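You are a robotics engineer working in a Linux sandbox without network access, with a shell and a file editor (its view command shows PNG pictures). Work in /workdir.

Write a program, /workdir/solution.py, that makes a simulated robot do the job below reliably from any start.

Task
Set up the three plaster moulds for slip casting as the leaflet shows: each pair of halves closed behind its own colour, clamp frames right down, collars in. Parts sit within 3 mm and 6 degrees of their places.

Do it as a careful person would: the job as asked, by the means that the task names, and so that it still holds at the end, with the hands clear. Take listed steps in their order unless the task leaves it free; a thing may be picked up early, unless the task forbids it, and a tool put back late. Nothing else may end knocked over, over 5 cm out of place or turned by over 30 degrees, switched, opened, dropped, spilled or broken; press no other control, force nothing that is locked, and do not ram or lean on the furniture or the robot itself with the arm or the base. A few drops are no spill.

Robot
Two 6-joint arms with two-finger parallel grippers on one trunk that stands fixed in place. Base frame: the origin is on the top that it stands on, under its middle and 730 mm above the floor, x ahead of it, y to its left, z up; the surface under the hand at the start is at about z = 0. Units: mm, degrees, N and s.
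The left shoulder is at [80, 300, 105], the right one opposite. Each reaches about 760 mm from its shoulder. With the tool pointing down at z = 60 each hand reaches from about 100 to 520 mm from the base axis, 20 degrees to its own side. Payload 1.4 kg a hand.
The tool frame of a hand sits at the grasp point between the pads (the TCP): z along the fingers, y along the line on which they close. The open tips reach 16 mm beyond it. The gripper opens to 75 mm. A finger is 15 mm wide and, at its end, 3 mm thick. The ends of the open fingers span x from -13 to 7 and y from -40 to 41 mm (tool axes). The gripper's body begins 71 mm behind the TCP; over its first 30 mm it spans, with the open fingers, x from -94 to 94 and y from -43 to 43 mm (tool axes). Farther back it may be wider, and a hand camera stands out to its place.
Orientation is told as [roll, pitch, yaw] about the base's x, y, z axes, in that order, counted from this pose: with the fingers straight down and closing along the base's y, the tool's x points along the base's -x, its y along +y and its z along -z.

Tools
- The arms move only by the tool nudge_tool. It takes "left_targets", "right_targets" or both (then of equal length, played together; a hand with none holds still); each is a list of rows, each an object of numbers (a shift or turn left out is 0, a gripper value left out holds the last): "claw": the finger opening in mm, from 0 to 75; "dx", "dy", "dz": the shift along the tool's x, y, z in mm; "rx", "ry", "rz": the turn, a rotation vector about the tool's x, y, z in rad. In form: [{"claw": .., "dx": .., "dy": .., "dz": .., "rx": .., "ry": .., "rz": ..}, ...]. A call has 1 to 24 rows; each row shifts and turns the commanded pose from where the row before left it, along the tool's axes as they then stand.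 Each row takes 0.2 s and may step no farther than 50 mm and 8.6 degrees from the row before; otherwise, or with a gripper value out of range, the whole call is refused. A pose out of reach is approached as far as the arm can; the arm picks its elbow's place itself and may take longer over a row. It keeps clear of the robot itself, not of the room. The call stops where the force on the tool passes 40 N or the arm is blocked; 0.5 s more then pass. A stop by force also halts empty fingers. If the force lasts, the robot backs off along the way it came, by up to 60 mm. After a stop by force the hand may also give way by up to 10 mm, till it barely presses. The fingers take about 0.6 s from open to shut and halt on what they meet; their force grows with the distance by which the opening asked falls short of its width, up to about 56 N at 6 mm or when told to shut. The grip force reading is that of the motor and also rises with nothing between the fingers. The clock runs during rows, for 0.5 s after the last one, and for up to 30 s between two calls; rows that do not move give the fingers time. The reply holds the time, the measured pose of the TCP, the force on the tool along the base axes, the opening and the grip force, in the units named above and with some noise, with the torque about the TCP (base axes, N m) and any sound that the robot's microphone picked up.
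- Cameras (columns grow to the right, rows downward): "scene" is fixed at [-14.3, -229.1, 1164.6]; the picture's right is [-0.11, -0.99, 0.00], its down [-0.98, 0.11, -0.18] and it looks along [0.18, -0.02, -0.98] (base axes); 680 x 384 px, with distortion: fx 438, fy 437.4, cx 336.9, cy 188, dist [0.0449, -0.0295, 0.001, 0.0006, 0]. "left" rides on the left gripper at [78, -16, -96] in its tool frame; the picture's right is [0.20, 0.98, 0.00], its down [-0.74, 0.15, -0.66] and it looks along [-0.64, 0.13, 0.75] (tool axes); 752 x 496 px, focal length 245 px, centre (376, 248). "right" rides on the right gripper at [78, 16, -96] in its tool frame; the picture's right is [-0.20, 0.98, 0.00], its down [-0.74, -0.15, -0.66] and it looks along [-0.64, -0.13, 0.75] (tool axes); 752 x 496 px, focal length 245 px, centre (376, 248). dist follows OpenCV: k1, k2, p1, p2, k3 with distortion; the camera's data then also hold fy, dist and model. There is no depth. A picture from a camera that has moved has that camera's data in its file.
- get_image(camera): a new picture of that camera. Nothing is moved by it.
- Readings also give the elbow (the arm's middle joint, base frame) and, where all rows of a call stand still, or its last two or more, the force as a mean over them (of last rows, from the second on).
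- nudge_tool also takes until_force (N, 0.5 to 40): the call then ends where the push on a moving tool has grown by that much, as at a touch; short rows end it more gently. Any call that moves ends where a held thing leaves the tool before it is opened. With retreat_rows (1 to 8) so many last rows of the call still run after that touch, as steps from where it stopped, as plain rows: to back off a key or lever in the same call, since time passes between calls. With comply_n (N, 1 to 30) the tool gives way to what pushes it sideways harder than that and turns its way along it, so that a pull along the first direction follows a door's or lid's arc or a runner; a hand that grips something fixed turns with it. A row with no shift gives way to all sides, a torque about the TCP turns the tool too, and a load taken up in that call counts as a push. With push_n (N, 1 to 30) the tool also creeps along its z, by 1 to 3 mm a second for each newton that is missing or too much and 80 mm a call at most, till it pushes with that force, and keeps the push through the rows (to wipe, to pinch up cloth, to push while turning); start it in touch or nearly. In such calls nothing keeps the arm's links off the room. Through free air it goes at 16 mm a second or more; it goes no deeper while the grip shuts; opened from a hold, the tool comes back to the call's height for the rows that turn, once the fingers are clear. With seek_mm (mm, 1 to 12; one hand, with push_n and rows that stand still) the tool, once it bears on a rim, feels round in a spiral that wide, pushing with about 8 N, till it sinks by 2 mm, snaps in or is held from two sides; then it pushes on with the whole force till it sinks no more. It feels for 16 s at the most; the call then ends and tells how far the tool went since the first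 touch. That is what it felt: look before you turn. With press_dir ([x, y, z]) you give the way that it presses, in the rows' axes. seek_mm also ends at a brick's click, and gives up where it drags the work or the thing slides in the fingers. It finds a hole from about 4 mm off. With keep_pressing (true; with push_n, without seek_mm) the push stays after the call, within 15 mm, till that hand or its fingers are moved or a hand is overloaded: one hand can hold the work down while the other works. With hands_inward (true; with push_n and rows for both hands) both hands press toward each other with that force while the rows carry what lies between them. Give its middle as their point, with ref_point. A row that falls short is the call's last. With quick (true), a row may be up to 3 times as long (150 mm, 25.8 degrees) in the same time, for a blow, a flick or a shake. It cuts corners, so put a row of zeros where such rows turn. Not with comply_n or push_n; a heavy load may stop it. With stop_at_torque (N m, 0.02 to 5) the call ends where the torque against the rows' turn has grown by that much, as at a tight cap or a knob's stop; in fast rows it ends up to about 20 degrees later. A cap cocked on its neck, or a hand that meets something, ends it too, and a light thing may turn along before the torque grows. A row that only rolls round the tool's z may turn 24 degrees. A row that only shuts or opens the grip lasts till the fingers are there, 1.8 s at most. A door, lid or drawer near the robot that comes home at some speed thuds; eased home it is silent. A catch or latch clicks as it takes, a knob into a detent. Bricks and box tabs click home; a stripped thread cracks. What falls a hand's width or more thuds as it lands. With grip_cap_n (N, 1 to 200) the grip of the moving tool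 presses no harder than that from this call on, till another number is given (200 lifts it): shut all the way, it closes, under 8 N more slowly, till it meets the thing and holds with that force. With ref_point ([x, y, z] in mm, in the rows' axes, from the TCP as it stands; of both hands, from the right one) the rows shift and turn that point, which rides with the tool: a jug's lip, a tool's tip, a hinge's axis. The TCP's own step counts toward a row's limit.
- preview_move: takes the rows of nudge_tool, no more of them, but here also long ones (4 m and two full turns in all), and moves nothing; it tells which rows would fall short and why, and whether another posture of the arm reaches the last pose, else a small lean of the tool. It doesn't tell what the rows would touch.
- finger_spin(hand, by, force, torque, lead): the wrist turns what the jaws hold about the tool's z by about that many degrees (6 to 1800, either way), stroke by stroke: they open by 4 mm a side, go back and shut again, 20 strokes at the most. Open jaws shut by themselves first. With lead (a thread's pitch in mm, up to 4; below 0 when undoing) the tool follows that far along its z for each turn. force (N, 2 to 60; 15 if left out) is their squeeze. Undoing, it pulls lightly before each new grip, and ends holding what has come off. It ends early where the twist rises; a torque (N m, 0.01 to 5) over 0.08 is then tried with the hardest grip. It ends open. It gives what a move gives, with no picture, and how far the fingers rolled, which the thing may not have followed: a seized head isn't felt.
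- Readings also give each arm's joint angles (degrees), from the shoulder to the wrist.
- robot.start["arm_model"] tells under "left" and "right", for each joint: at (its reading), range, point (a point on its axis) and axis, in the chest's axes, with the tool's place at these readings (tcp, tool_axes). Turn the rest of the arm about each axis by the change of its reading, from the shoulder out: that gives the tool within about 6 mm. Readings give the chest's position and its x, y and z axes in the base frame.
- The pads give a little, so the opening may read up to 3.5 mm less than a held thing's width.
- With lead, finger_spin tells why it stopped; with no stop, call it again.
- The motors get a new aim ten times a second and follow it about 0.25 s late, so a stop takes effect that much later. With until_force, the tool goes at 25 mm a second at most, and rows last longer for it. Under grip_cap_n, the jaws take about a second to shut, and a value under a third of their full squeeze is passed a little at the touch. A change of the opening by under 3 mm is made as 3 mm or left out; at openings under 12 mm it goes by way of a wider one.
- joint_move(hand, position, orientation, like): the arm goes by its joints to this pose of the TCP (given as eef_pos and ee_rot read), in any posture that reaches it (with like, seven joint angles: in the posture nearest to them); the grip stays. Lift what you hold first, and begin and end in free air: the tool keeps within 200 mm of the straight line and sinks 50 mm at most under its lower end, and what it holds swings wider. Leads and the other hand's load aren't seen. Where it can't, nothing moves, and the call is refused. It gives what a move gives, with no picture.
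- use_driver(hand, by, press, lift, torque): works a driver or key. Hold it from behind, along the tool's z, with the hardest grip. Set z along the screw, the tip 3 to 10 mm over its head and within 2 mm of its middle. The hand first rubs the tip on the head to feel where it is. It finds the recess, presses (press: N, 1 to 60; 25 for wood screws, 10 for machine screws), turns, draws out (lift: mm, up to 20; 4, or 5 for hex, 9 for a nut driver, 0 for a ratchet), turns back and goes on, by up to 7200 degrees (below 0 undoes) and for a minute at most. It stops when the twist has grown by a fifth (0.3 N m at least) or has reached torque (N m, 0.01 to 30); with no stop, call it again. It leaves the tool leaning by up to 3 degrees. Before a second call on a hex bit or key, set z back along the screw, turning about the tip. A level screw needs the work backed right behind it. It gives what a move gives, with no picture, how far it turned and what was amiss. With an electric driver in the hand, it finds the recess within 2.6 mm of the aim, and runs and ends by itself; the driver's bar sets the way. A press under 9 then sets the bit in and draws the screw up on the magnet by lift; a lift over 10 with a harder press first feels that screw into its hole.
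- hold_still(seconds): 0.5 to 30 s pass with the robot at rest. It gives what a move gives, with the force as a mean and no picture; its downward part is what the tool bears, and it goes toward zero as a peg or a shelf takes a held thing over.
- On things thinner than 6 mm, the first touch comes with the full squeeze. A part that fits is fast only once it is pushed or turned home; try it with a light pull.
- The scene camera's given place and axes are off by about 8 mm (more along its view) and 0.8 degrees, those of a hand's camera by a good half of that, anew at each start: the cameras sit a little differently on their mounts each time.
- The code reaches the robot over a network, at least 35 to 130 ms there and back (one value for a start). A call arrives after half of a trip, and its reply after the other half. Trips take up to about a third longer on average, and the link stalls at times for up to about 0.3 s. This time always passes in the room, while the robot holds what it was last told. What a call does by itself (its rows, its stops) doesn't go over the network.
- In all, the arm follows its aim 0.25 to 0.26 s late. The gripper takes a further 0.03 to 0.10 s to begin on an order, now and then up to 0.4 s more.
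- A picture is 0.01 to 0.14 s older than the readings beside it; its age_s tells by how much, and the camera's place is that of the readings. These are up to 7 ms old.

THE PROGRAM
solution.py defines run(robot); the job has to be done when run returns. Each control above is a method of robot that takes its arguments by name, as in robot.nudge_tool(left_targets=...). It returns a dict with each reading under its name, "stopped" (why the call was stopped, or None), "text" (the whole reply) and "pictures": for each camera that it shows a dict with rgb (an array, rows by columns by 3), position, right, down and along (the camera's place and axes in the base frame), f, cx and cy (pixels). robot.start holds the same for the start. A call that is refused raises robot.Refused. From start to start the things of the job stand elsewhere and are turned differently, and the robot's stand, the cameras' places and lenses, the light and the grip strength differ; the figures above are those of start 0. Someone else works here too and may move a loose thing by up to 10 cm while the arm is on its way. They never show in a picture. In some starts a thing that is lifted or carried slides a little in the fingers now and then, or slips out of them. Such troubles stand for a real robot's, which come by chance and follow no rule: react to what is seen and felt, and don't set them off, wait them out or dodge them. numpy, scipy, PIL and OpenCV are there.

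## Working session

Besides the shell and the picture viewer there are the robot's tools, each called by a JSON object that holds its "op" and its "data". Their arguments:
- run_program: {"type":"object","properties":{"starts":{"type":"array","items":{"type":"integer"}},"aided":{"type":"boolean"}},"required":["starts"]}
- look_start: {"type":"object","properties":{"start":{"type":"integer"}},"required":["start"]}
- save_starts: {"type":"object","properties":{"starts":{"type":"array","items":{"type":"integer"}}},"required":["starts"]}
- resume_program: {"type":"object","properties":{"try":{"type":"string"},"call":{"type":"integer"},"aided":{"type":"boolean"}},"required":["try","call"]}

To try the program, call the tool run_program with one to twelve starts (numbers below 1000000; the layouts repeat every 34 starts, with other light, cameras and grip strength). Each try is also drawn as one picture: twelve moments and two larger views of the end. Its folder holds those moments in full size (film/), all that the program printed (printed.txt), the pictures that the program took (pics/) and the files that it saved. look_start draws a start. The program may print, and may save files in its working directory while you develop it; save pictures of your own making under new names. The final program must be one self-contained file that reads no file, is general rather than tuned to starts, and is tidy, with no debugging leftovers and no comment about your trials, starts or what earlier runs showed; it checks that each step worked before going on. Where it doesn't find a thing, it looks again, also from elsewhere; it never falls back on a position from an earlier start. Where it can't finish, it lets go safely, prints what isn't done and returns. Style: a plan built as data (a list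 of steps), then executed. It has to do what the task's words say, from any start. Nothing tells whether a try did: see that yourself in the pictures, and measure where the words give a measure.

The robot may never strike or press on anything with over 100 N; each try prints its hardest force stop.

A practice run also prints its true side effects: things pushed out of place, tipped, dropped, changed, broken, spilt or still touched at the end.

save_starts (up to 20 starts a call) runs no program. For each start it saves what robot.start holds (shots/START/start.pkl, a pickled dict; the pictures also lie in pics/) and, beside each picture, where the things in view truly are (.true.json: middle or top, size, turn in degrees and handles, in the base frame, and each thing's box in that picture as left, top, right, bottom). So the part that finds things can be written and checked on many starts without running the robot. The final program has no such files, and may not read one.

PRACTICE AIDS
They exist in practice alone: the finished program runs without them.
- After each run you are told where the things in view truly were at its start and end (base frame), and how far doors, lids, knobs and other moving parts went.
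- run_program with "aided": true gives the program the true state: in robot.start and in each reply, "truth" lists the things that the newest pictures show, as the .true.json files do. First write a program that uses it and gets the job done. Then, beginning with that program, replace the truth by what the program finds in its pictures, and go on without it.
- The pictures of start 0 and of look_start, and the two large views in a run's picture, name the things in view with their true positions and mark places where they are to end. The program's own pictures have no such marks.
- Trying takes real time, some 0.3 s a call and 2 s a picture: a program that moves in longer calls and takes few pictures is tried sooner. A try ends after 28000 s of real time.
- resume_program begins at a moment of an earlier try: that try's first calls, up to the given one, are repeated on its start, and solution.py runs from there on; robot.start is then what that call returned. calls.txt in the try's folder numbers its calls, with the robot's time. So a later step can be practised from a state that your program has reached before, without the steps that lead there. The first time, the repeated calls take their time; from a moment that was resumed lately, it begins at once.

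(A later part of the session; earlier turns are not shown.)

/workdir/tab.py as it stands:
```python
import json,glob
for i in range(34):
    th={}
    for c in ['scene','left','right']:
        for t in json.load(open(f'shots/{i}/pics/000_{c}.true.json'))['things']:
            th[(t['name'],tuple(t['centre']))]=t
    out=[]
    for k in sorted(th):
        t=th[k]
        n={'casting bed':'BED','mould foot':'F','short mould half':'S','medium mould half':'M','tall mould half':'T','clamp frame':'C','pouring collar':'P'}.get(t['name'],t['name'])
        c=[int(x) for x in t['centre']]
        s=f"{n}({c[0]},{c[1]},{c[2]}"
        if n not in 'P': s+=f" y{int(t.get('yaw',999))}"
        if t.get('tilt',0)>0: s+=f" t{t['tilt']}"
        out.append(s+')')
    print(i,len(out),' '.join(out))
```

View /workdir/v/a.png

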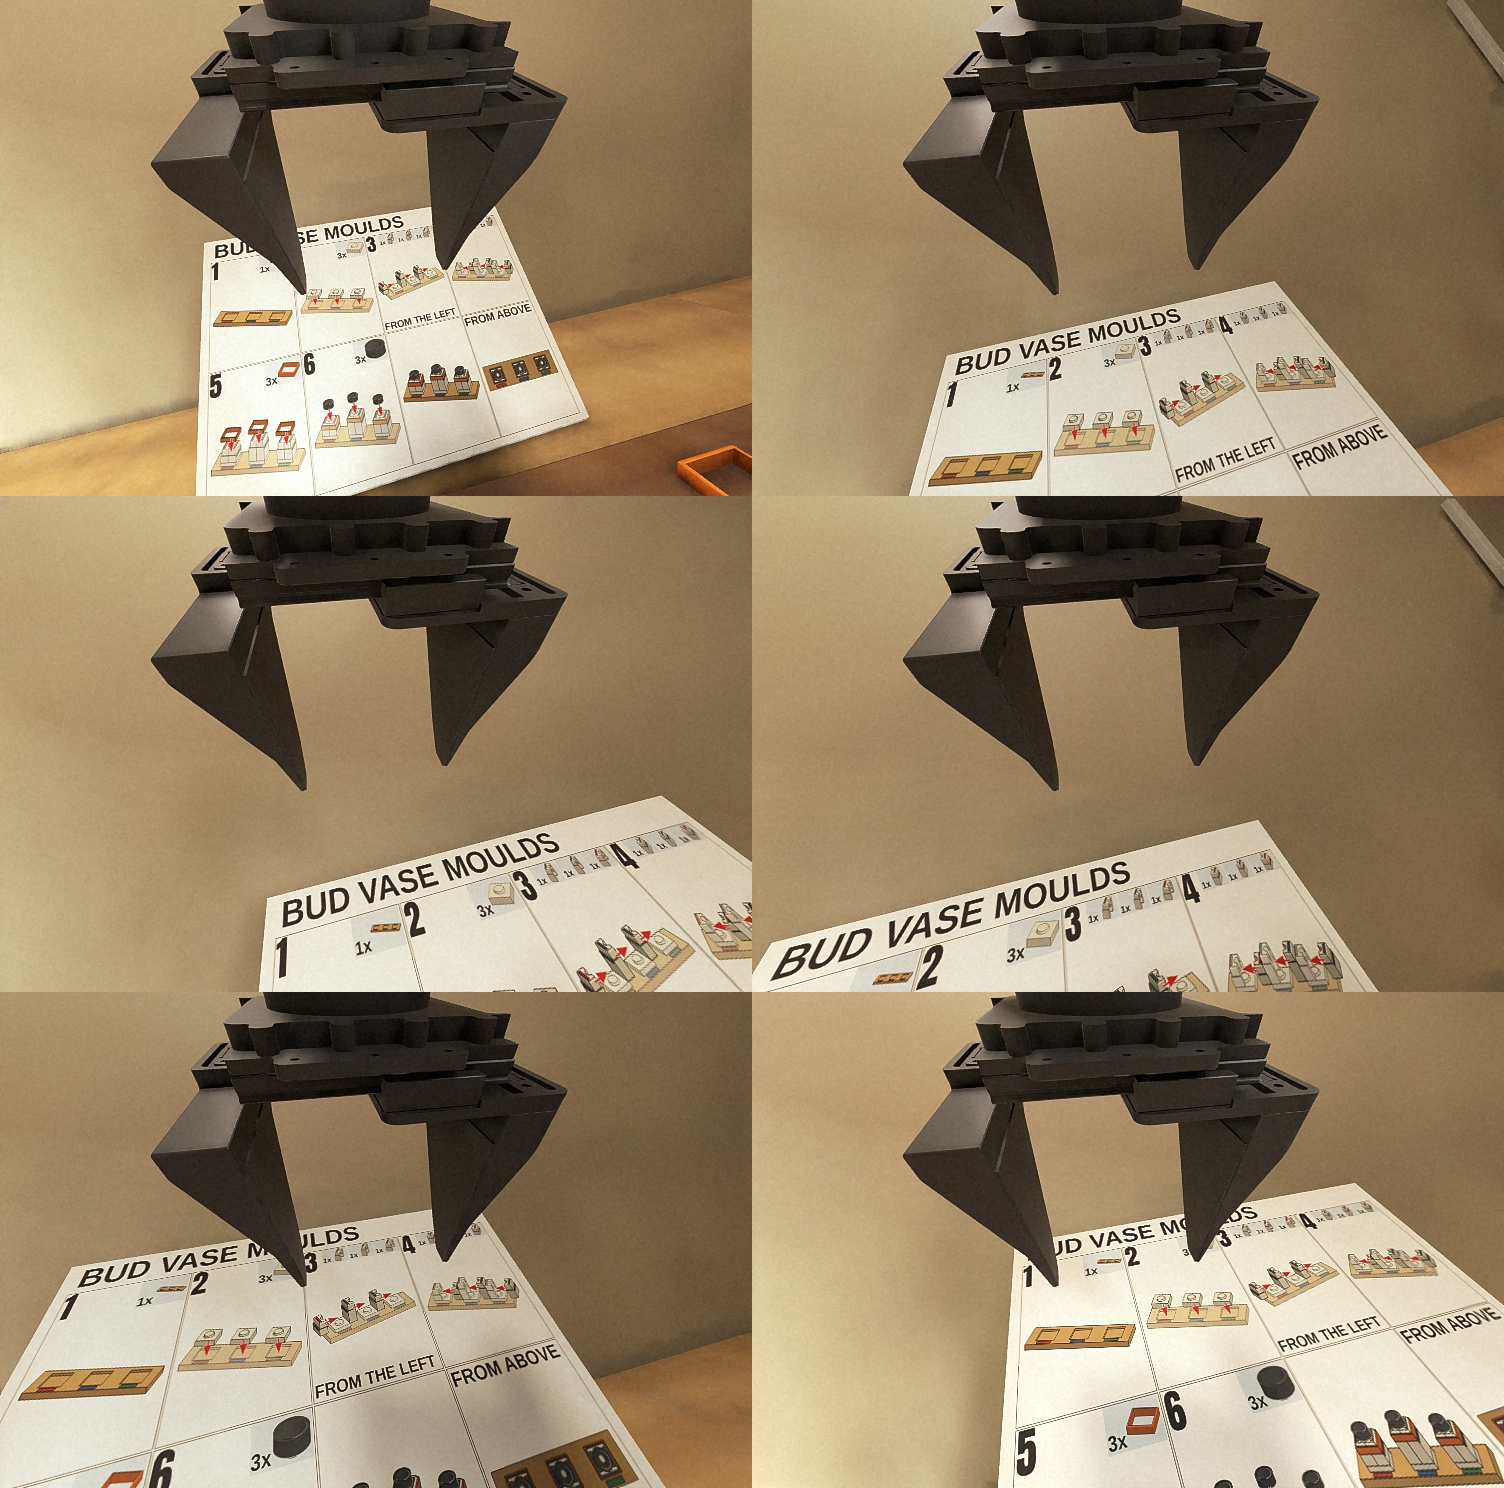

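```bash
cd /workdir && python3 - <<'E'
import json,numpy as np
# triangulate leaflet corners from two views
def ray(f,u,v):
    c=json.load(open(f'runs/004_start0/pics/{f}_right.json'))
    u=751-u;v=495-v
    d=np.array(c['along'])+(u-c['cx'])/c['f']*np.array(c['right'])+(v-c['cy'])/c['f']*np.array(c['down'])
    return np.array(c['position']),d/np.linalg.norm(d)
def tri(rs):
    A=sum(np.eye(3)-np.outer(d,d) for p,d in rs);b=sum((np.eye(3)-np.outer(d,d))@p for p,d in rs)
    return np.linalg.solve(A,b)
print('TL',tri([ray('002',204,243),ray('004',948-752,356),ray('006',267,898-496),ray('011',72,1266-992),ray('013',1015-752,1246-992)]))
print('TR',tri([ray('004',1276-752,281),ray('006',662,796-496),ray('009',1258-752,820-496),ray('013',1355-752,1183-992)]))
p,d=ray('002',589,418);print('BR',p+d*(0-p[2])/d[2])
E
```

```text
TL [626.12684092 -38.04081978 251.67539018]
TR [ 622.97631808 -442.25939168  261.31864963]
BR [ 485.77439924 -462.76764797    0.        ]
```

```bash
cd /workdir && cat > head0.py <<'E'
import numpy as np, json
from scipy.spatial.transform import Rotation as Rot
R0=np.diag([-1.,1,-1])
def rpy(r): return Rot.from_euler('xyz',r,degrees=True).as_matrix()@R0
class X:
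    def __init__(s,robot):
        s.robot=robot
        s.cmd={h:[np.array(robot.start[h+'_eef_pos']),rpy(robot.start[h+'_ee_rot'])] for h in('left','right')}
        s.log=[]
    def go(s,h,p,r,claw=None,step=35,**kw):
        p=np.array(p,float);R=rpy(r);p0,Rc=s.cmd[h]
        w=Rot.from_matrix(Rc.T@R).as_rotvec()
        n=int(max(np.linalg.norm(p-p0)/step,np.degrees(np.linalg.norm(w))/8))+1
        rows=[]
        for i in range(n):
            d=Rc.T@(p-p0)/n
            row=dict(dx=d[0],dy=d[1],dz=d[2],rx=w[0]/n,ry=w[1]/n,rz=w[2]/n)
            if claw is not None: row['claw']=claw
            rows.append(row);Rc=Rc@Rot.from_rotvec(w/n).as_matrix()
        for i in range(0,n,24): o=s.robot.nudge_tool(**{h+'_targets':rows[i:i+24]},**kw)
        s.cmd[h]=[p,R]
        print(h,p,r,'->',o[h+'_eef_pos'],o[h+'_ee_rot'],o[h+'_joint angles'],o[h+'_contact_force'],o[h+'_grip_width'],o['stopped'],o['clock'])
        return o
    def pic(s,h):
        o=s.robot.get_image(camera=h)
        s.log.append({k:v for k,v in o.items() if k not in('pictures',)})
        json.dump(s.log,open('log.json','w'),default=lambda a:np.asarray(a).tolist())
        return o
E
cat head0.py > solution.py; cat >> solution.py <<'E'
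def run(robot):
    x=X(robot);h='right'
    for y in(-350,-240,-130):
        x.go(h,[550,y,205],[0,-42,0]);x.pic(h)
    for y in(-130,-260,-370):
        x.go(h,[495,y,100],[0,-36,0]);x.pic(h)
    x.go(h,[400,-370,160],[0,0,0])
    # short half at 285,-539 ; frames ; tall
    x.go(h,[350,-500,110],[0,0,0]);x.pic(h)
    x.go(h,[300,-500,130],[0,0,0]);x.pic(h)
    x.go(h,[290,-600,120],[0,0,0]);x.pic(h)
    x.go(h,[250,-600,120],[0,0,-60]);x.pic(h)
    x.go(h,[240,-640,120],[0,0,-100]);x.pic(h)
    x.go(h,[200,-540,130],[0,0,-100]);x.pic(h)
    x.go(h,[260,-470,130],[0,0,-40]);x.pic(h)
    x.go(h,[260,-470,130],[0,0,60]);x.pic(h)
    x.go(h,[260,-200,120],[0,0,60]);x.pic(h)
    x.go(h,[210,-120,90],[0,0,80]);x.pic(h)
    x.go(h,[110,-100,90],[0,0,80]);x.pic(h)
    x.go(h,[150,0,100],[0,0,80]);x.pic(h)
    x.go(h,[280,30,120],[0,0,60]);x.pic(h)
    x.go(h,[400,-100,80],[0,0,20]);x.pic(h)
E
```

```text
(no output)
```

{"op": "run_program", "data": {"starts": [0], "aided": true}}

```text
start 0: the program ran to its end; ended at 36 s after 41 calls; force stops 0; side effects: none; picture: runs/005_start0/film.png
truly, at the start (base frame, mm): casting bed middle [108.0, -158.0, 17.0], turned 169.0 degrees; mould foot middle [104.0, -34.0, 17.0], turned 43.0 degrees; short mould half middle [196.0, -37.0, 32.0], turned -105.0 degrees; short mould half middle [285.0, -539.0, 32.0], turned -91.0 degrees; clamp frame middle [184.0, -578.0, 17.0], turned -91.0 degrees; pouring collar middle [385.0, -131.0, 22.0], turned 4.0 degrees; mould foot middle [170.0, -659.0, 18.0], turned 78.0 degrees; tall mould half middle [192.0, -464.0, 44.0], turned -72.0 degrees; tall mould half middle [260.0, 139.0, 44.0], turned 10.0 degrees; clamp frame middle [386.0, -492.0, 17.0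], turned -91.0 degrees; pouring collar middle [394.0, 23.0, 22.0], turned -91.0 degrees; mould foot middle [178.0, 159.0, 19.0], turned 15.0 degrees; medium mould half middle [308.0, -645.0, 38.0], turned 33.0 degrees; medium mould half middle [294.0, 43.0, 38.0], turned -91.0 degrees; clamp frame middle [384.0, -587.0, 17.0], turned -91.0 degrees; pouring collar middle [377.0, 111.0, 22.0], turned -68.0 degrees
truly, at the end (base frame, mm): casting bed middle [108.0, -158.0, 17.0], turned 169.0 degrees; mould foot middle [104.0, -34.0, 17.0], turned 43.0 degrees; short mould half middle [196.0, -37.0, 32.0], turned -105.0 degrees; short mould half middle [285.0, -539.0, 32.0], turned -91.0 degrees; clamp frame middle [184.0, -578.0, 17.0], turned -91.0 degrees; pouring collar middle [385.0, -131.0, 22.0], turned 4.0 degrees; mould foot middle [170.0, -659.0, 18.0], turned 78.0 degrees; tall mould half middle [192.0, -464.0, 44.0], turned -72.0 degrees; tall mould half middle [260.0, 139.0, 44.0], turned 10.0 degrees; clamp frame middle [386.0, -492.0, 17.0], turned -91.0 degrees; pouring collar middle [394.0, 23.0, 22.0], turned -91.0 degrees; mould foot middle [178.0, 159.0, 19.0], turned 15.0 degrees; medium mould half middle [308.0, -645.0, 38.0], turned 33.0 degrees; medium mould half middle [294.0, 43.0, 38.0], turned -91.0 degrees; clamp frame middle [384.0, -587.0, 17.0], turned -91.0 degrees; pouring collar middle [377.0, 111.0, 22.0], turned -68.0 degrees
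 495. -370.  100.] [0, -36, 0] -> [489.4, -372.5, 94.0] [-0.2, -35.0, -1.5] [-10.8, 14.5, 0.0, 99.4, 31.4, 84.9, -7.6] [-1.4, 0.2, -0.4] 75.0 None 9.2
right [ 400. -370.  160.] [0, 0, 0] -> [405.2, -368.6, 158.6] [0.5, -3.6, -1.0] [-10.6, 25.9, 0.0, 64.4, 86.2, 88.9, -9.6] [-3.4, -0.2, -1.9] 75.0 None 11.0
right [ 350. -500.  110.] [0, 0, 0] -> [353.9, -498.4, 109.2] [-0.3, -1.5, -1.2] [-30.7, 25.6, 0.0, 76.5, 76.5, 89.5, -29.5] [1.1, -0.7, 1.1] 75.0 None 12.6
right [ 300. -500.  130.] [0, 0, 0] -> [310.1, -502.7, 123.9] [-0.7, -1.9, -0.8] [-34.9, 17.0, 0.0, 85.0, 76.0, 89.5, -34.1] [1.9, 0.1, 0.5] 75.0 None 13.7
right [ 290. -600.  120.] [0, 0, 0] -> [297.1, -599.7, 114.0] [-1.2, -2.2, -1.2] [-47.2, 29.5, 0.0, 69.4, 78.7, 89.3, -45.9] [-1.9, 2.7, -1.0] 75.0 None 14.9
right [ 250. -600.  120.] [0, 0, -60] -> [254.9, -601.0, 110.4] [1.2, -0.5, -57.8] [-57.6, 29.2, 0.0, 71.1, 79.3, 88.8, 0.2] [1.2, -1.5, 1.5] 75.0 None 17.2
right [ 240. -640.  120.] [0, 0, -100] -> [244.1, -638.1, 114.1] [1.9, -0.7, -97.9] [-65.5, 33.0, 0.0, 64.4, 81.0, 88.8, 32.4] [-1.6, 4.3, -1.9] 75.0 None 19.1
right [ 200. -540.  130.] [0, 0, -100] -> [203.6, -541.2, 118.6] [0.7, 1.0, -99.3] [-65.0, 9.9, 0.0, 95.5, 75.1, 88.8, 34.2] [1.2, -1.9, 1.1] 75.0 None 20.6
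right [ 260. -470.  130.] [0, 0, -40] -> [266.6, -471.8, 120.2] [1.3, -0.9, -41.9] [-40.8, 8.0, 0.0, 96.9, 74.1, 88.7, 1.1] [2.0, -1.3, 1.6] 75.0 None 22.9
right [ 260. -470.  130.] [0, 0, 60] -> [264.3, -471.1, 121.0] [-1.0, -1.3, 57.2] [-31.3, -2.6, 0.0, 107.9, 73.7, 88.7, -88.4] [0.0, -1.9, 0.4] 75.0 None 26.2
right [ 260. -200.  120.] [0, 0, 60] -> [261.3, -205.5, 109.1] [-0.4, -0.6, 61.6] [30.9, -3.4, 0.0, 111.4, 71.2, 90.0, -30.7] [-1.5, -0.8, -1.9] 75.0 None 28.5
right [ 210. -120.   90.] [0, 0, 80] -> [216.4, -122.5, 83.0] [-1.3, -0.9, 80.5] [53.9, 0.2, 0.0, 113.9, 64.5, 90.8, -26.5] [-0.3, -0.4, 0.8] 75.0 None 29.8
right [ 110. -100.   90.] [0, 0, 80] -> [117.6, -98.5, 77.0] [-1.1, -0.2, 82.0] [76.1, -3.3, 0.0, 118.7, 64.2, 91.1, -5.9] [-0.5, 1.9, 1.2] 75.0 None 31.1
right [150.   0. 100.] [0, 0, 80] -> [152.3, 4.9, 90.1] [-1.3, -1.8, 79.7] [74.5, 18.4, 0.0, 90.9, 68.8, 91.1, -5.2] [-1.4, -1.7, -0.6] 75.0 None 32.6
right [280.  30. 120.] [0, 0, 60] -> [288.8, 35.8, 116.1] [-1.5, -3.3, 61.1] [56.7, 39.7, 0.0, 52.6, 84.3, 91.2, -4.4] [-1.4, -2.7, -1.4] 75.0 None 34.1
right [ 400. -100.   80.] [0, 0, 20] -> [402.7, -105.2, 80.3] [-1.3, -1.2, 21.0] [29.3, 37.7, 0.0, 64.4, 76.9, 91.4, 8.3] [-1.9, -1.4, -0.4] 75.0 None 36.0
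```

```bash
cd /workdir && cat > mont.py <<'E'
import sys,glob
from PIL import Image,ImageDraw
def mont(fs,out,cols=2,crop=None,scale=1,rot=True):
    ims=[]
    for f in fs:
        im=Image.open(f).convert('RGB')
        if rot and 'scene' not in f: im=im.rotate(180)
        if crop: im=im.crop(crop)
        if scale!=1: im=im.resize((int(im.width*scale),int(im.height*scale)),Image.LANCZOS)
        ImageDraw.Draw(im).text((3,3),f.split('/')[-1],fill=(0,255,0))
        ims.append(im)
    w=max(i.width for i in ims);h=max(i.height for i in ims)
    M=Image.new('RGB',(w*cols,h*((len(ims)+cols-1)//cols)))
    for i,im in enumerate(ims): M.paste(im,((i%cols)*w,(i//cols)*h))
    M.save(out)
E
python3 -c "
from mont import *
fs=sorted(glob.glob('runs/005_start0/pics/*right.png'))[1:]
print(fs)
mont(fs[:6],'v/a.png',2,(0,220,752,496),1.3)
mont(fs[6:14],'v/b.png',2,(0,150,752,496))
mont(fs[14:],'v/c.png',2,(0,150,752,496))
"
```

```text
['runs/005_start0/pics/002_right.png', 'runs/005_start0/pics/004_right.png', 'runs/005_start0/pics/006_right.png', 'runs/005_start0/pics/009_right.png', 'runs/005_start0/pics/011_right.png', 'runs/005_start0/pics/013_right.png', 'runs/005_start0/pics/017_right.png', 'runs/005_start0/pics/019_right.png', 'runs/005_start0/pics/021_right.png', 'runs/005_start0/pics/023_right.png', 'runs/005_start0/pics/026_right.png', 'runs/005_start0/pics/028_right.png', 'runs/005_start0/pics/030_right.png', 'runs/005_start0/pics/033_right.png', 'runs/005_start0/pics/035_right.png', 'runs/005_start0/pics/037_right.png', 'runs/005_start0/pics/039_right.png', 'runs/005_start0/pics/042_right.png', 'runs/005_start0/pics/044_right.png', 'runs/005_start0/pics/046_right.png']
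```

View /workdir/v/a.png

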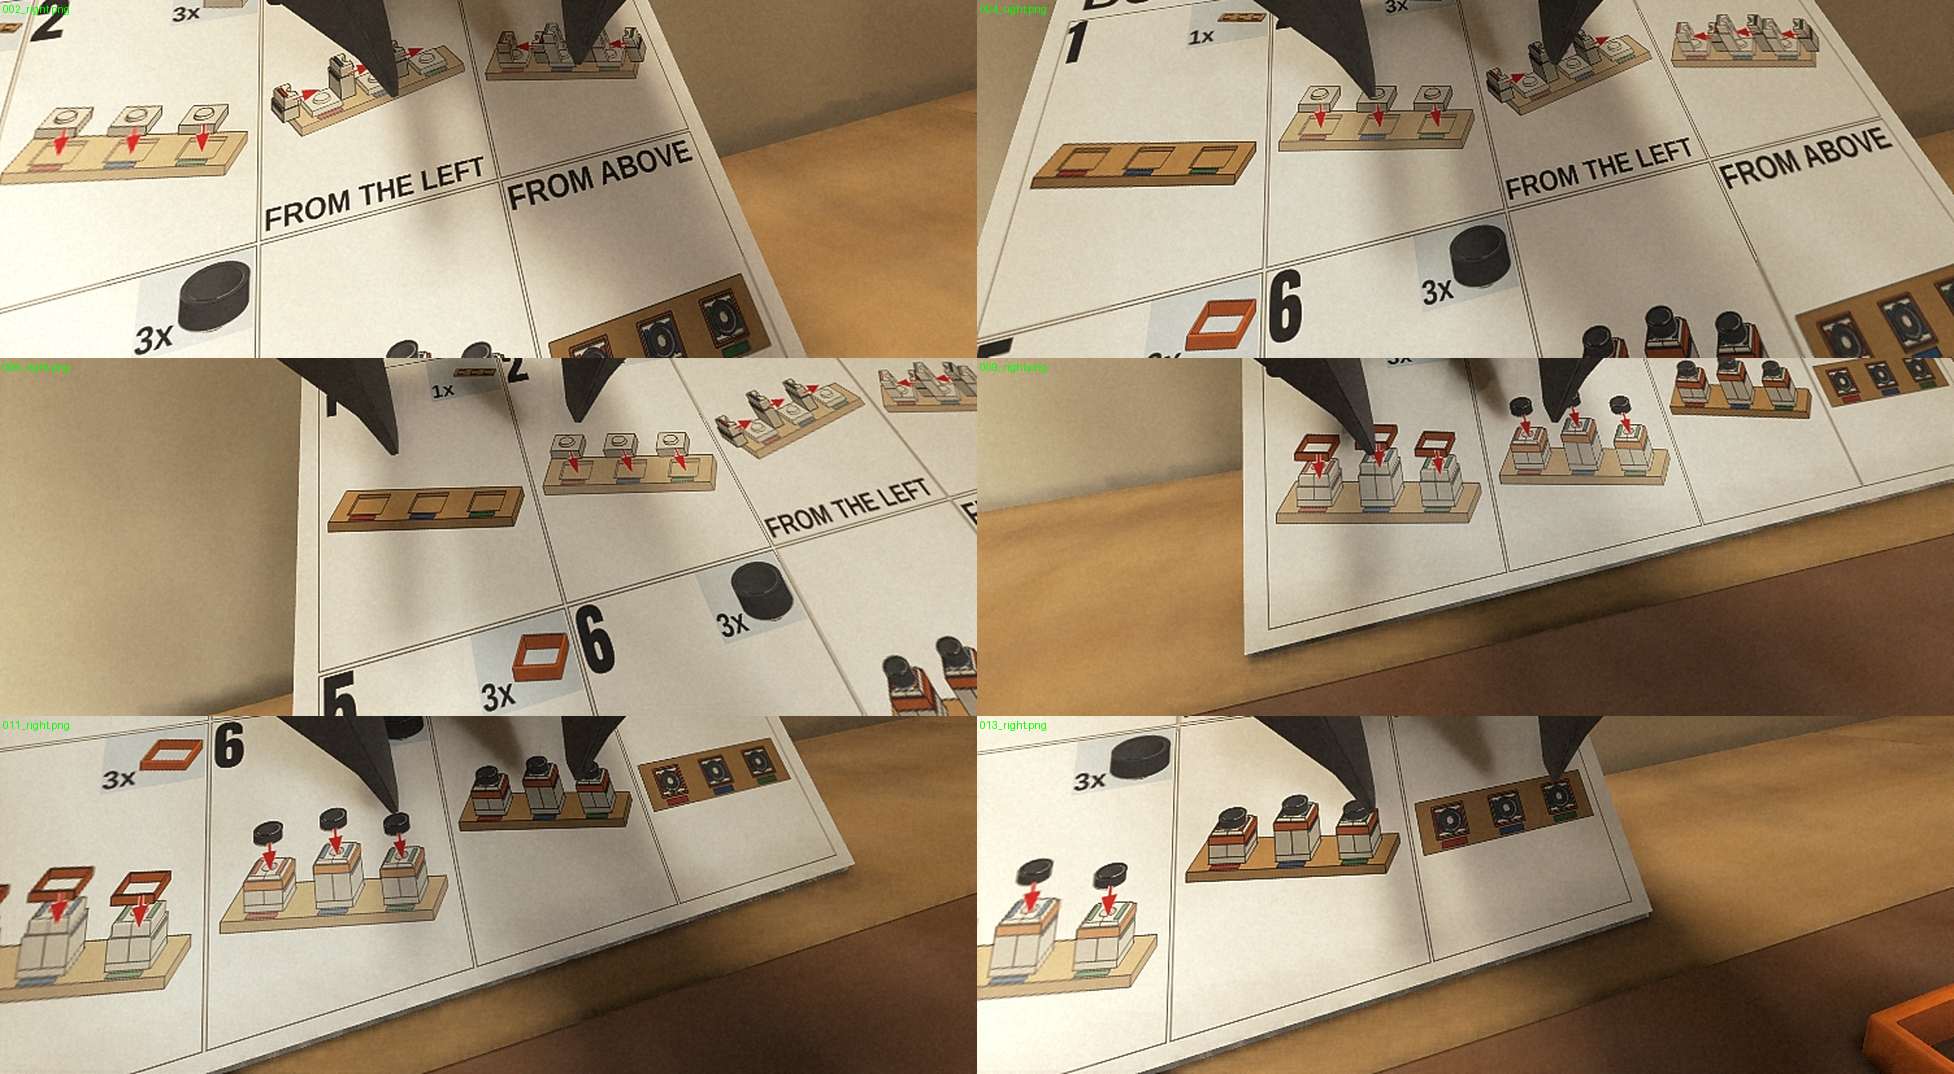

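View /workdir/v/b.png

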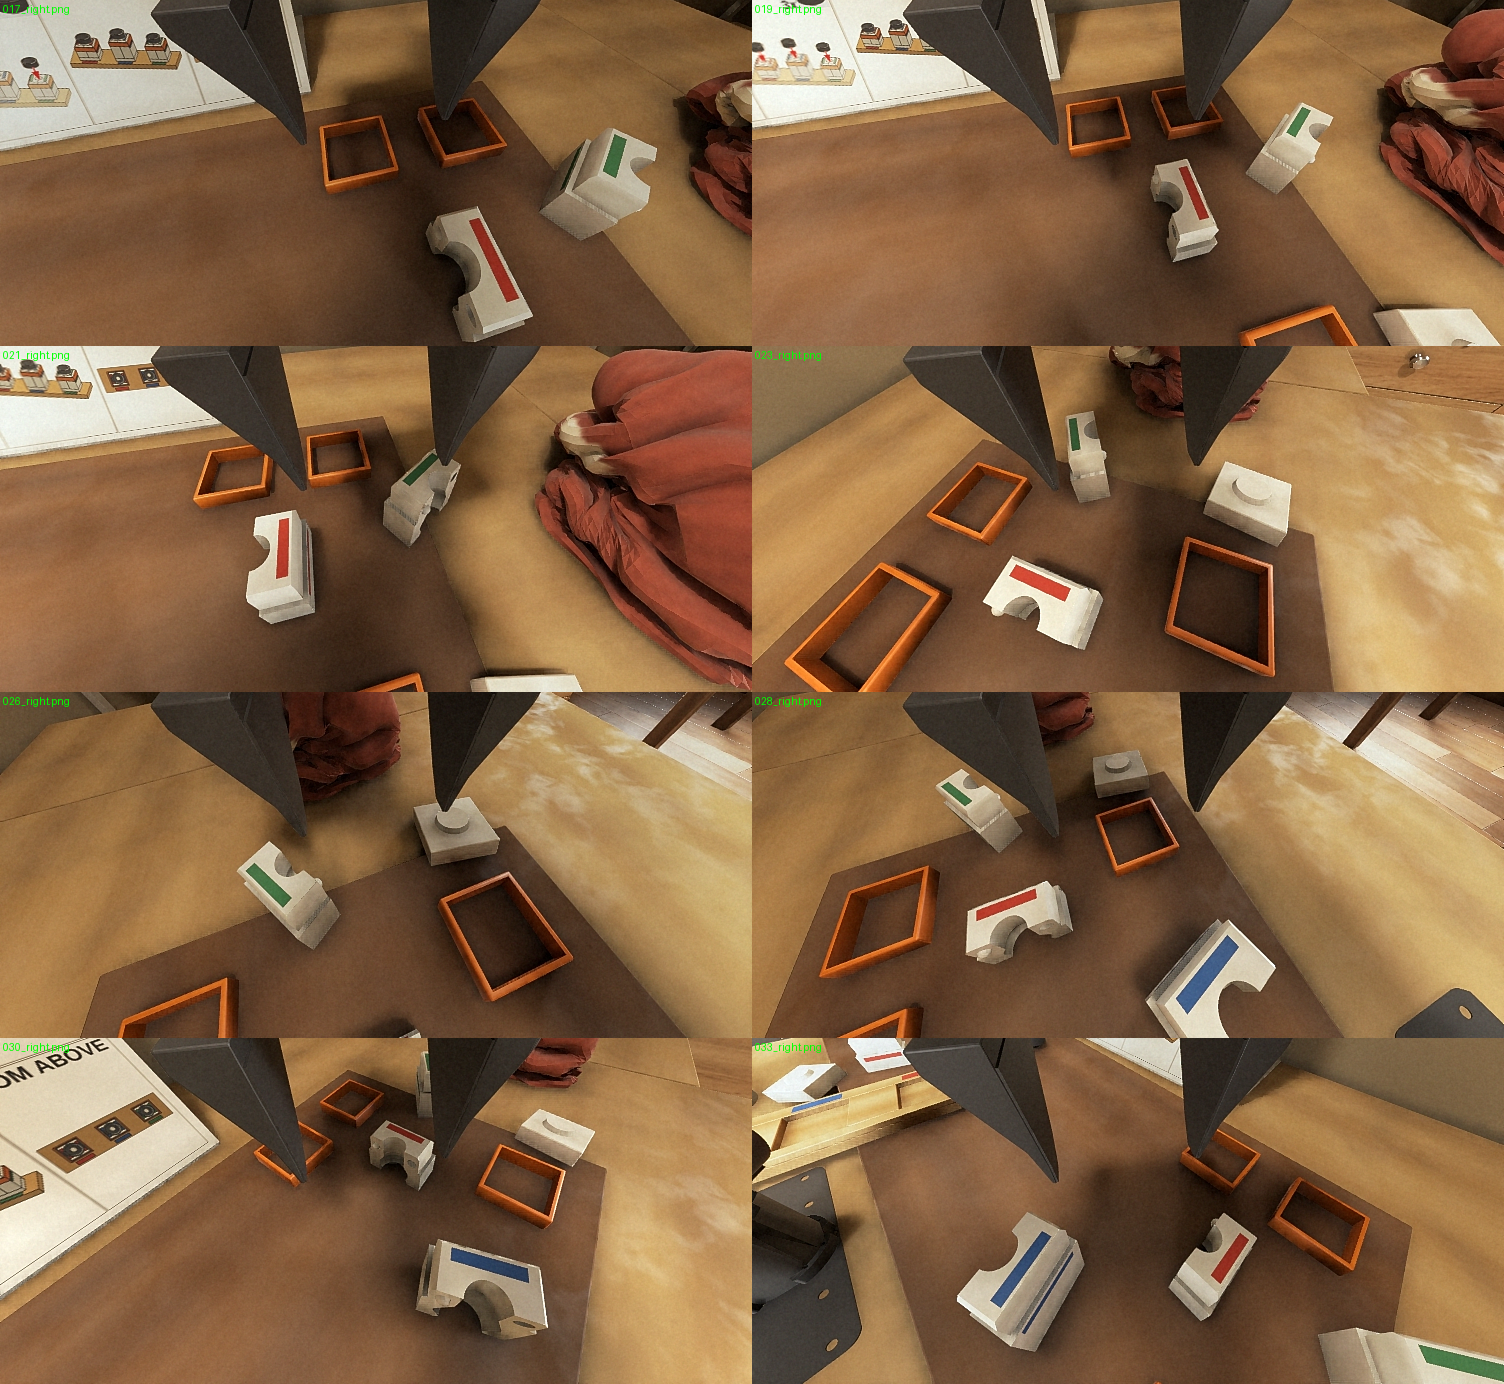

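View /workdir/v/c.png

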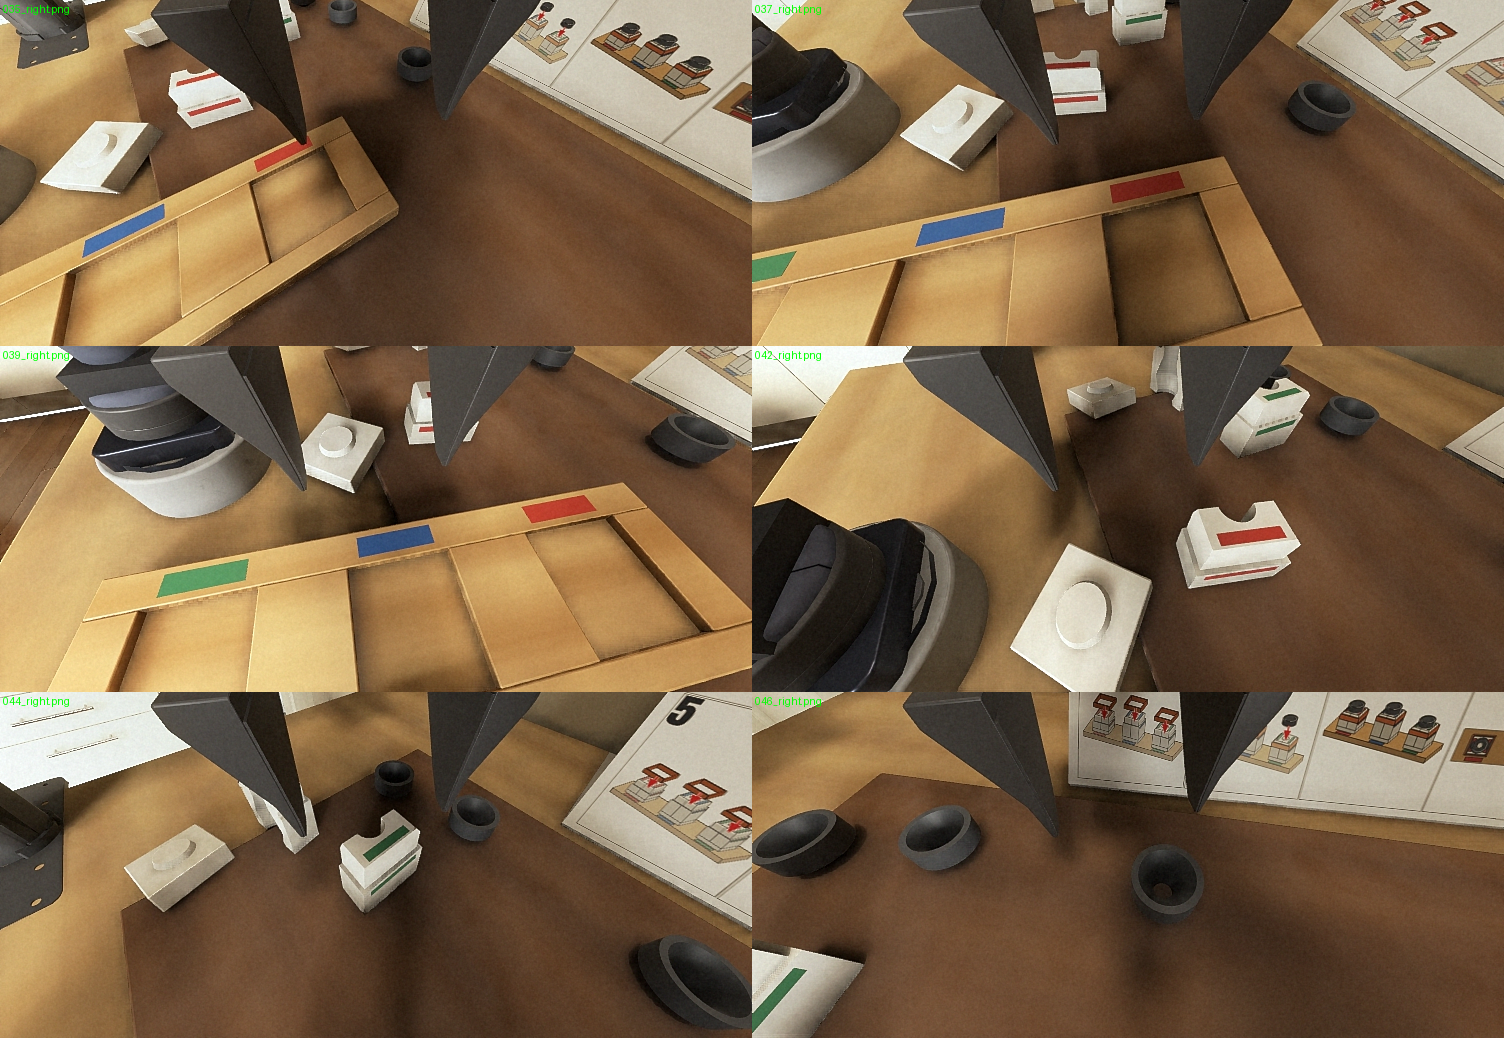

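```bash
cd /workdir && cat >> mont.py <<'E'
def crops(items,out,cols=4,size=380,rot=True):
    ims=[]
    for f,x,y,r in items:
        im=Image.open(f).convert('RGB')
        if rot and 'scene' not in f: im=im.rotate(180)
        im=im.crop((x-r,y-r,x+r,y+r)).resize((size,size),Image.BICUBIC)
        ImageDraw.Draw(im).text((3,3),'%s %d %d %d'%(f.split('/')[-1],x,y,r),fill=(0,255,0))
        ims.append(im)
    M=Image.new('RGB',(size*cols,size*((len(ims)+cols-1)//cols)))
    for i,im in enumerate(ims): M.paste(im,((i%cols)*size,(i//cols)*size))
    M.save(out)
E
python3 -c "
from mont import *
P='runs/005_start0/pics/%03d_right.png'
crops([(P%17,480,420,75),(P%17,600,332,70),(P%19,432,360,60),(P%21,280,372,65),(P%21,420,300,60),(P%23,290,405,70),(P%26,290,352,65),(P%28,266,378,65),(P%30,482,400,75),(P%33,268,395,75),(P%42,485,350,70),(P%44,380,320,60)],'v/a.png')
crops([(P%2,280,290,85),(P%2,430,260,75),(P%4,590,250,70),(P%13,245,310,90),(P%13,405,290,80),(P%9,310,310,85)],'v/b.png',3,500)
"
```

```text
(no output)
```

View /workdir/v/a.png

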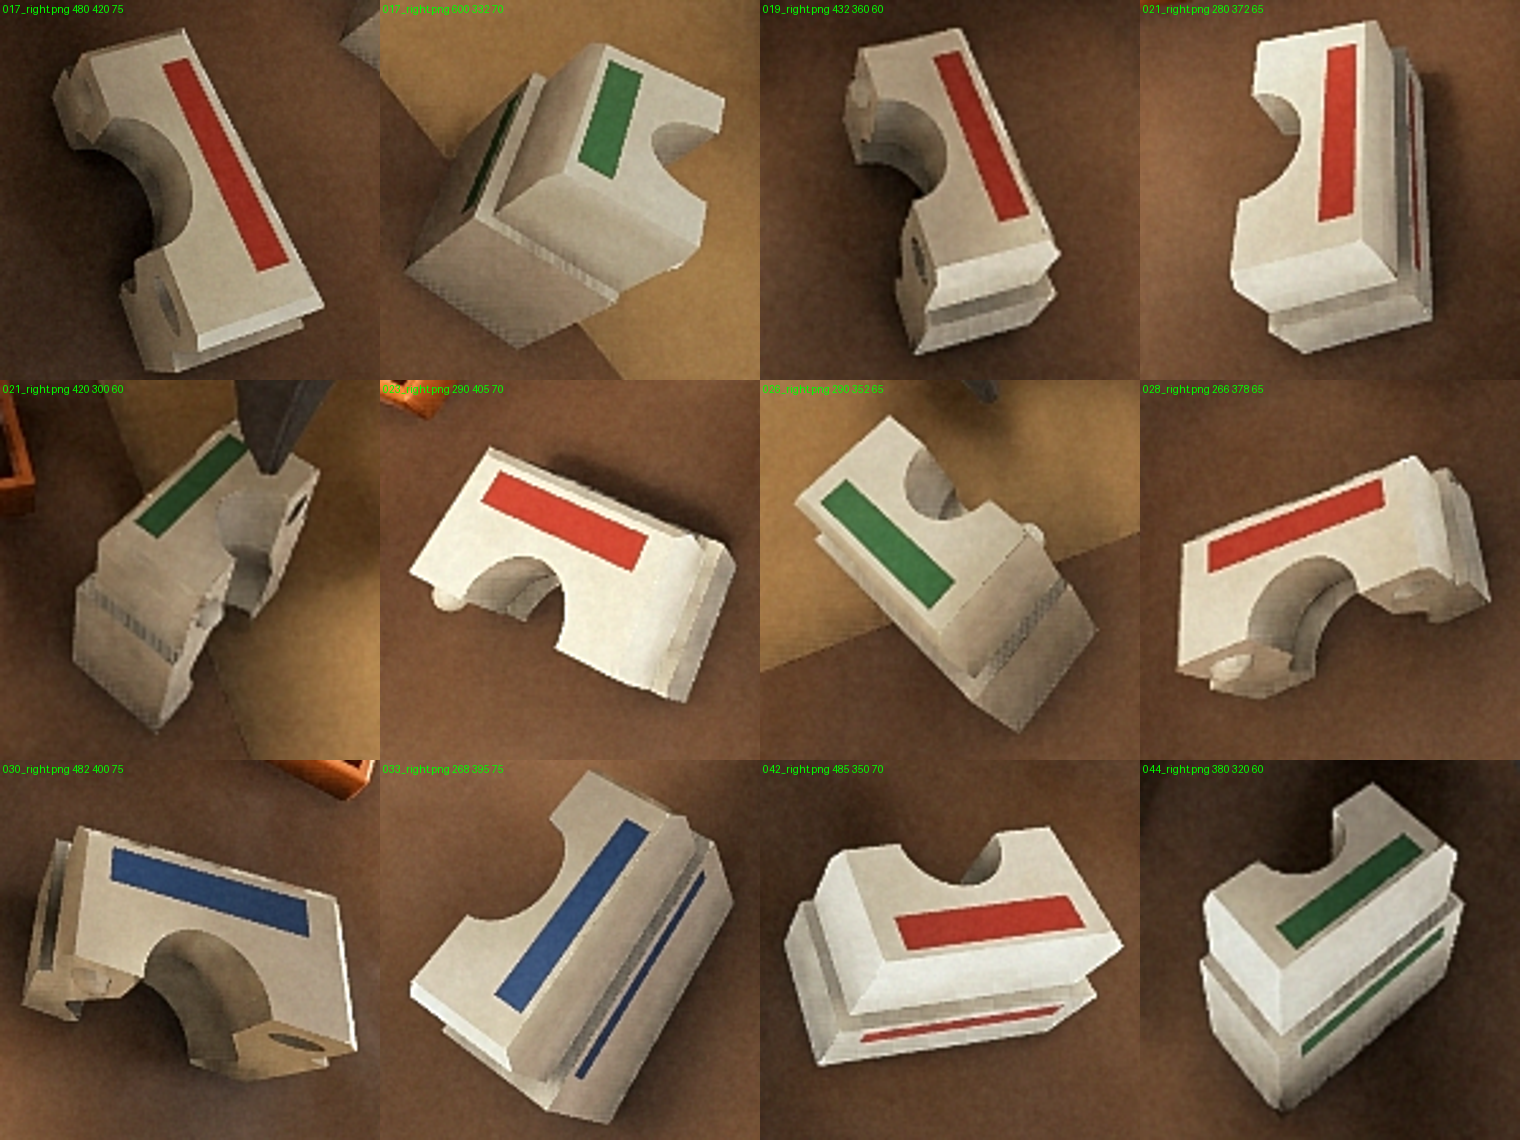

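View /workdir/v/b.png

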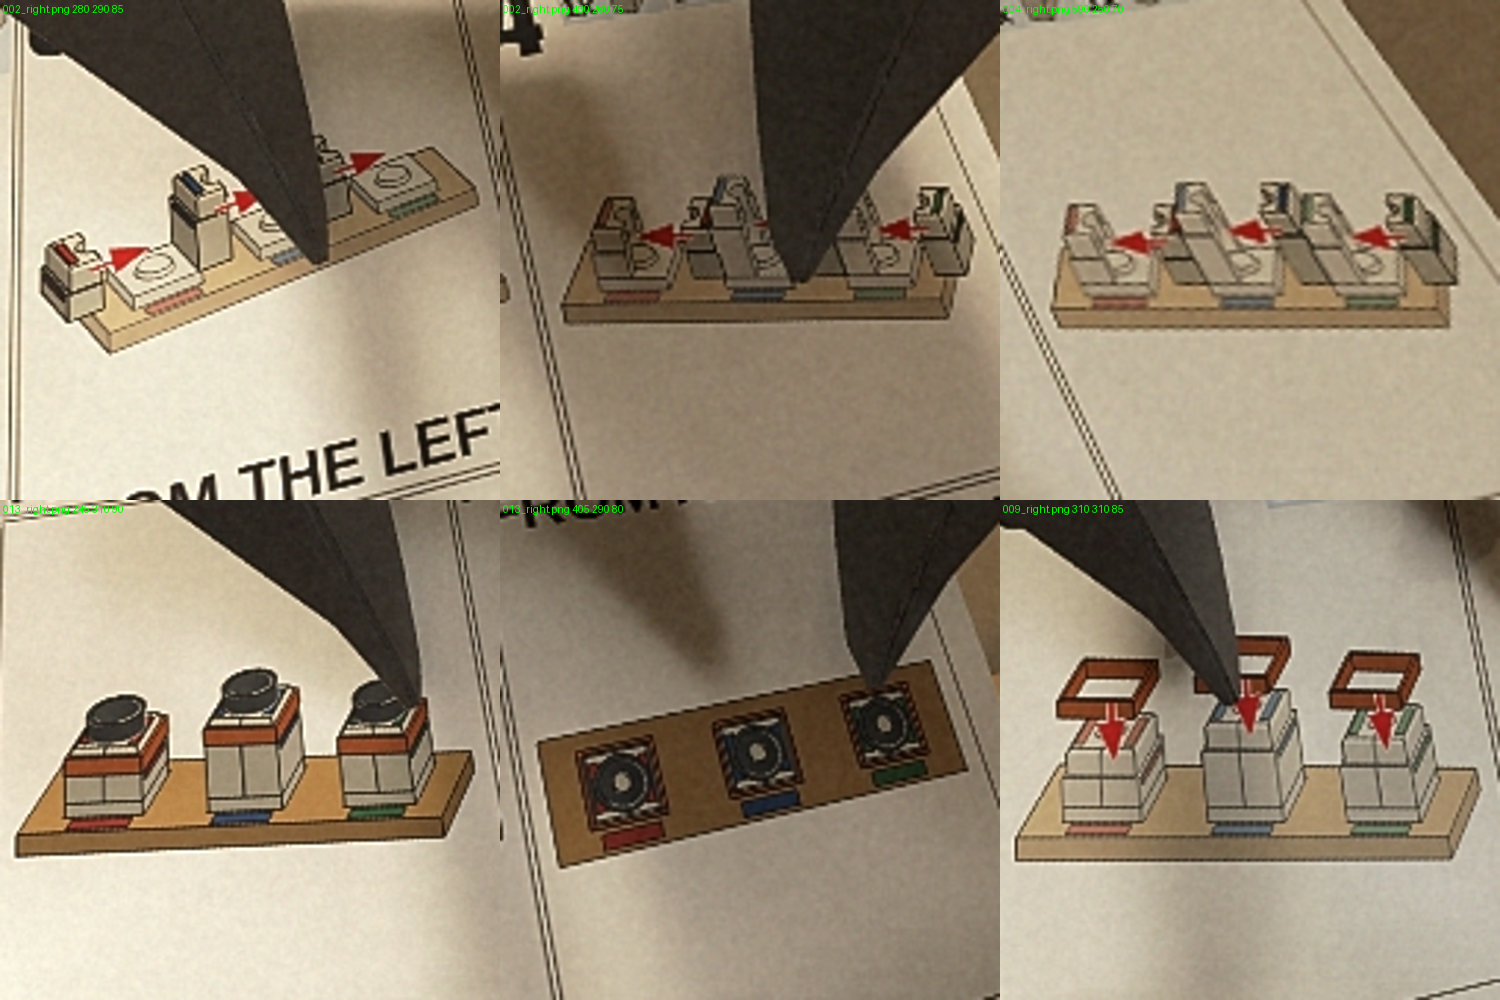

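```bash
cd /workdir
cat head0.py > solution.py; cat >> solution.py <<'E'
def run(robot):
    x=X(robot);h='right'
    # side views of tall half at (355,-226), parting face?
    x.go(h,[400,-226,170],[0,-40,0])
    x.go(h,[400,-226,110],[0,-40,0]);x.pic(h)
    x.go(h,[400,-226,170],[0,-40,0])
    x.go(h,[355,-180,170],[0,-40,90])
    x.go(h,[355,-190,110],[0,-40,90]);x.pic(h)
    x.go(h,[355,-190,170],[0,-40,90])
    x.go(h,[355,-260,170],[0,-30,-80])
    x.go(h,[360,-255,115],[0,-30,-80]);x.pic(h)
    x.go(h,[360,-255,170],[0,-30,-80])
    x.go(h,[260,-160,130],[0,-35,45])
    x.go(h,[255,-165,65],[0,-35,45]);x.pic(h)
    x.go(h,[260,-160,130],[0,-35,45])
    x.go(h,[290,-30,130],[0,-20,90])
    x.go(h,[280,50,80],[0,-20,90]);x.pic(h)
    x.go(h,[300,-100,200],[0,-20,0])
    g='left'
    x.go(g,[460,275,130],[0,-42,0])
    x.go(g,[500,275,60],[0,-42,0]);x.pic(g)
    x.go(g,[460,275,150],[0,-42,0])
    x.go(g,[355,330,150],[0,-30,90]);x.pic(g)
    x.go(g,[355,200,150],[0,-30,-90]);x.pic(g)
    # gripper views
    x.go(h,[330,-80,150],[0,0,0])
    x.go(g,[330,100,230],[0,-40,-90]);x.pic(g)
    x.go(h,[330,-80,150],[0,0,90]);x.pic(g)
    x.go(h,[330,-80,150],[0,0,90],claw=0);x.pic(g);x.pic(h)
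    x.go(h,[330,-80,150],[0,0,-90],claw=40);x.pic(g);x.pic(h)
    x.go(h,[330,-80,150],[0,0,45],claw=56);x.pic(g);x.pic(h)
E
```

```text
(no output)
```

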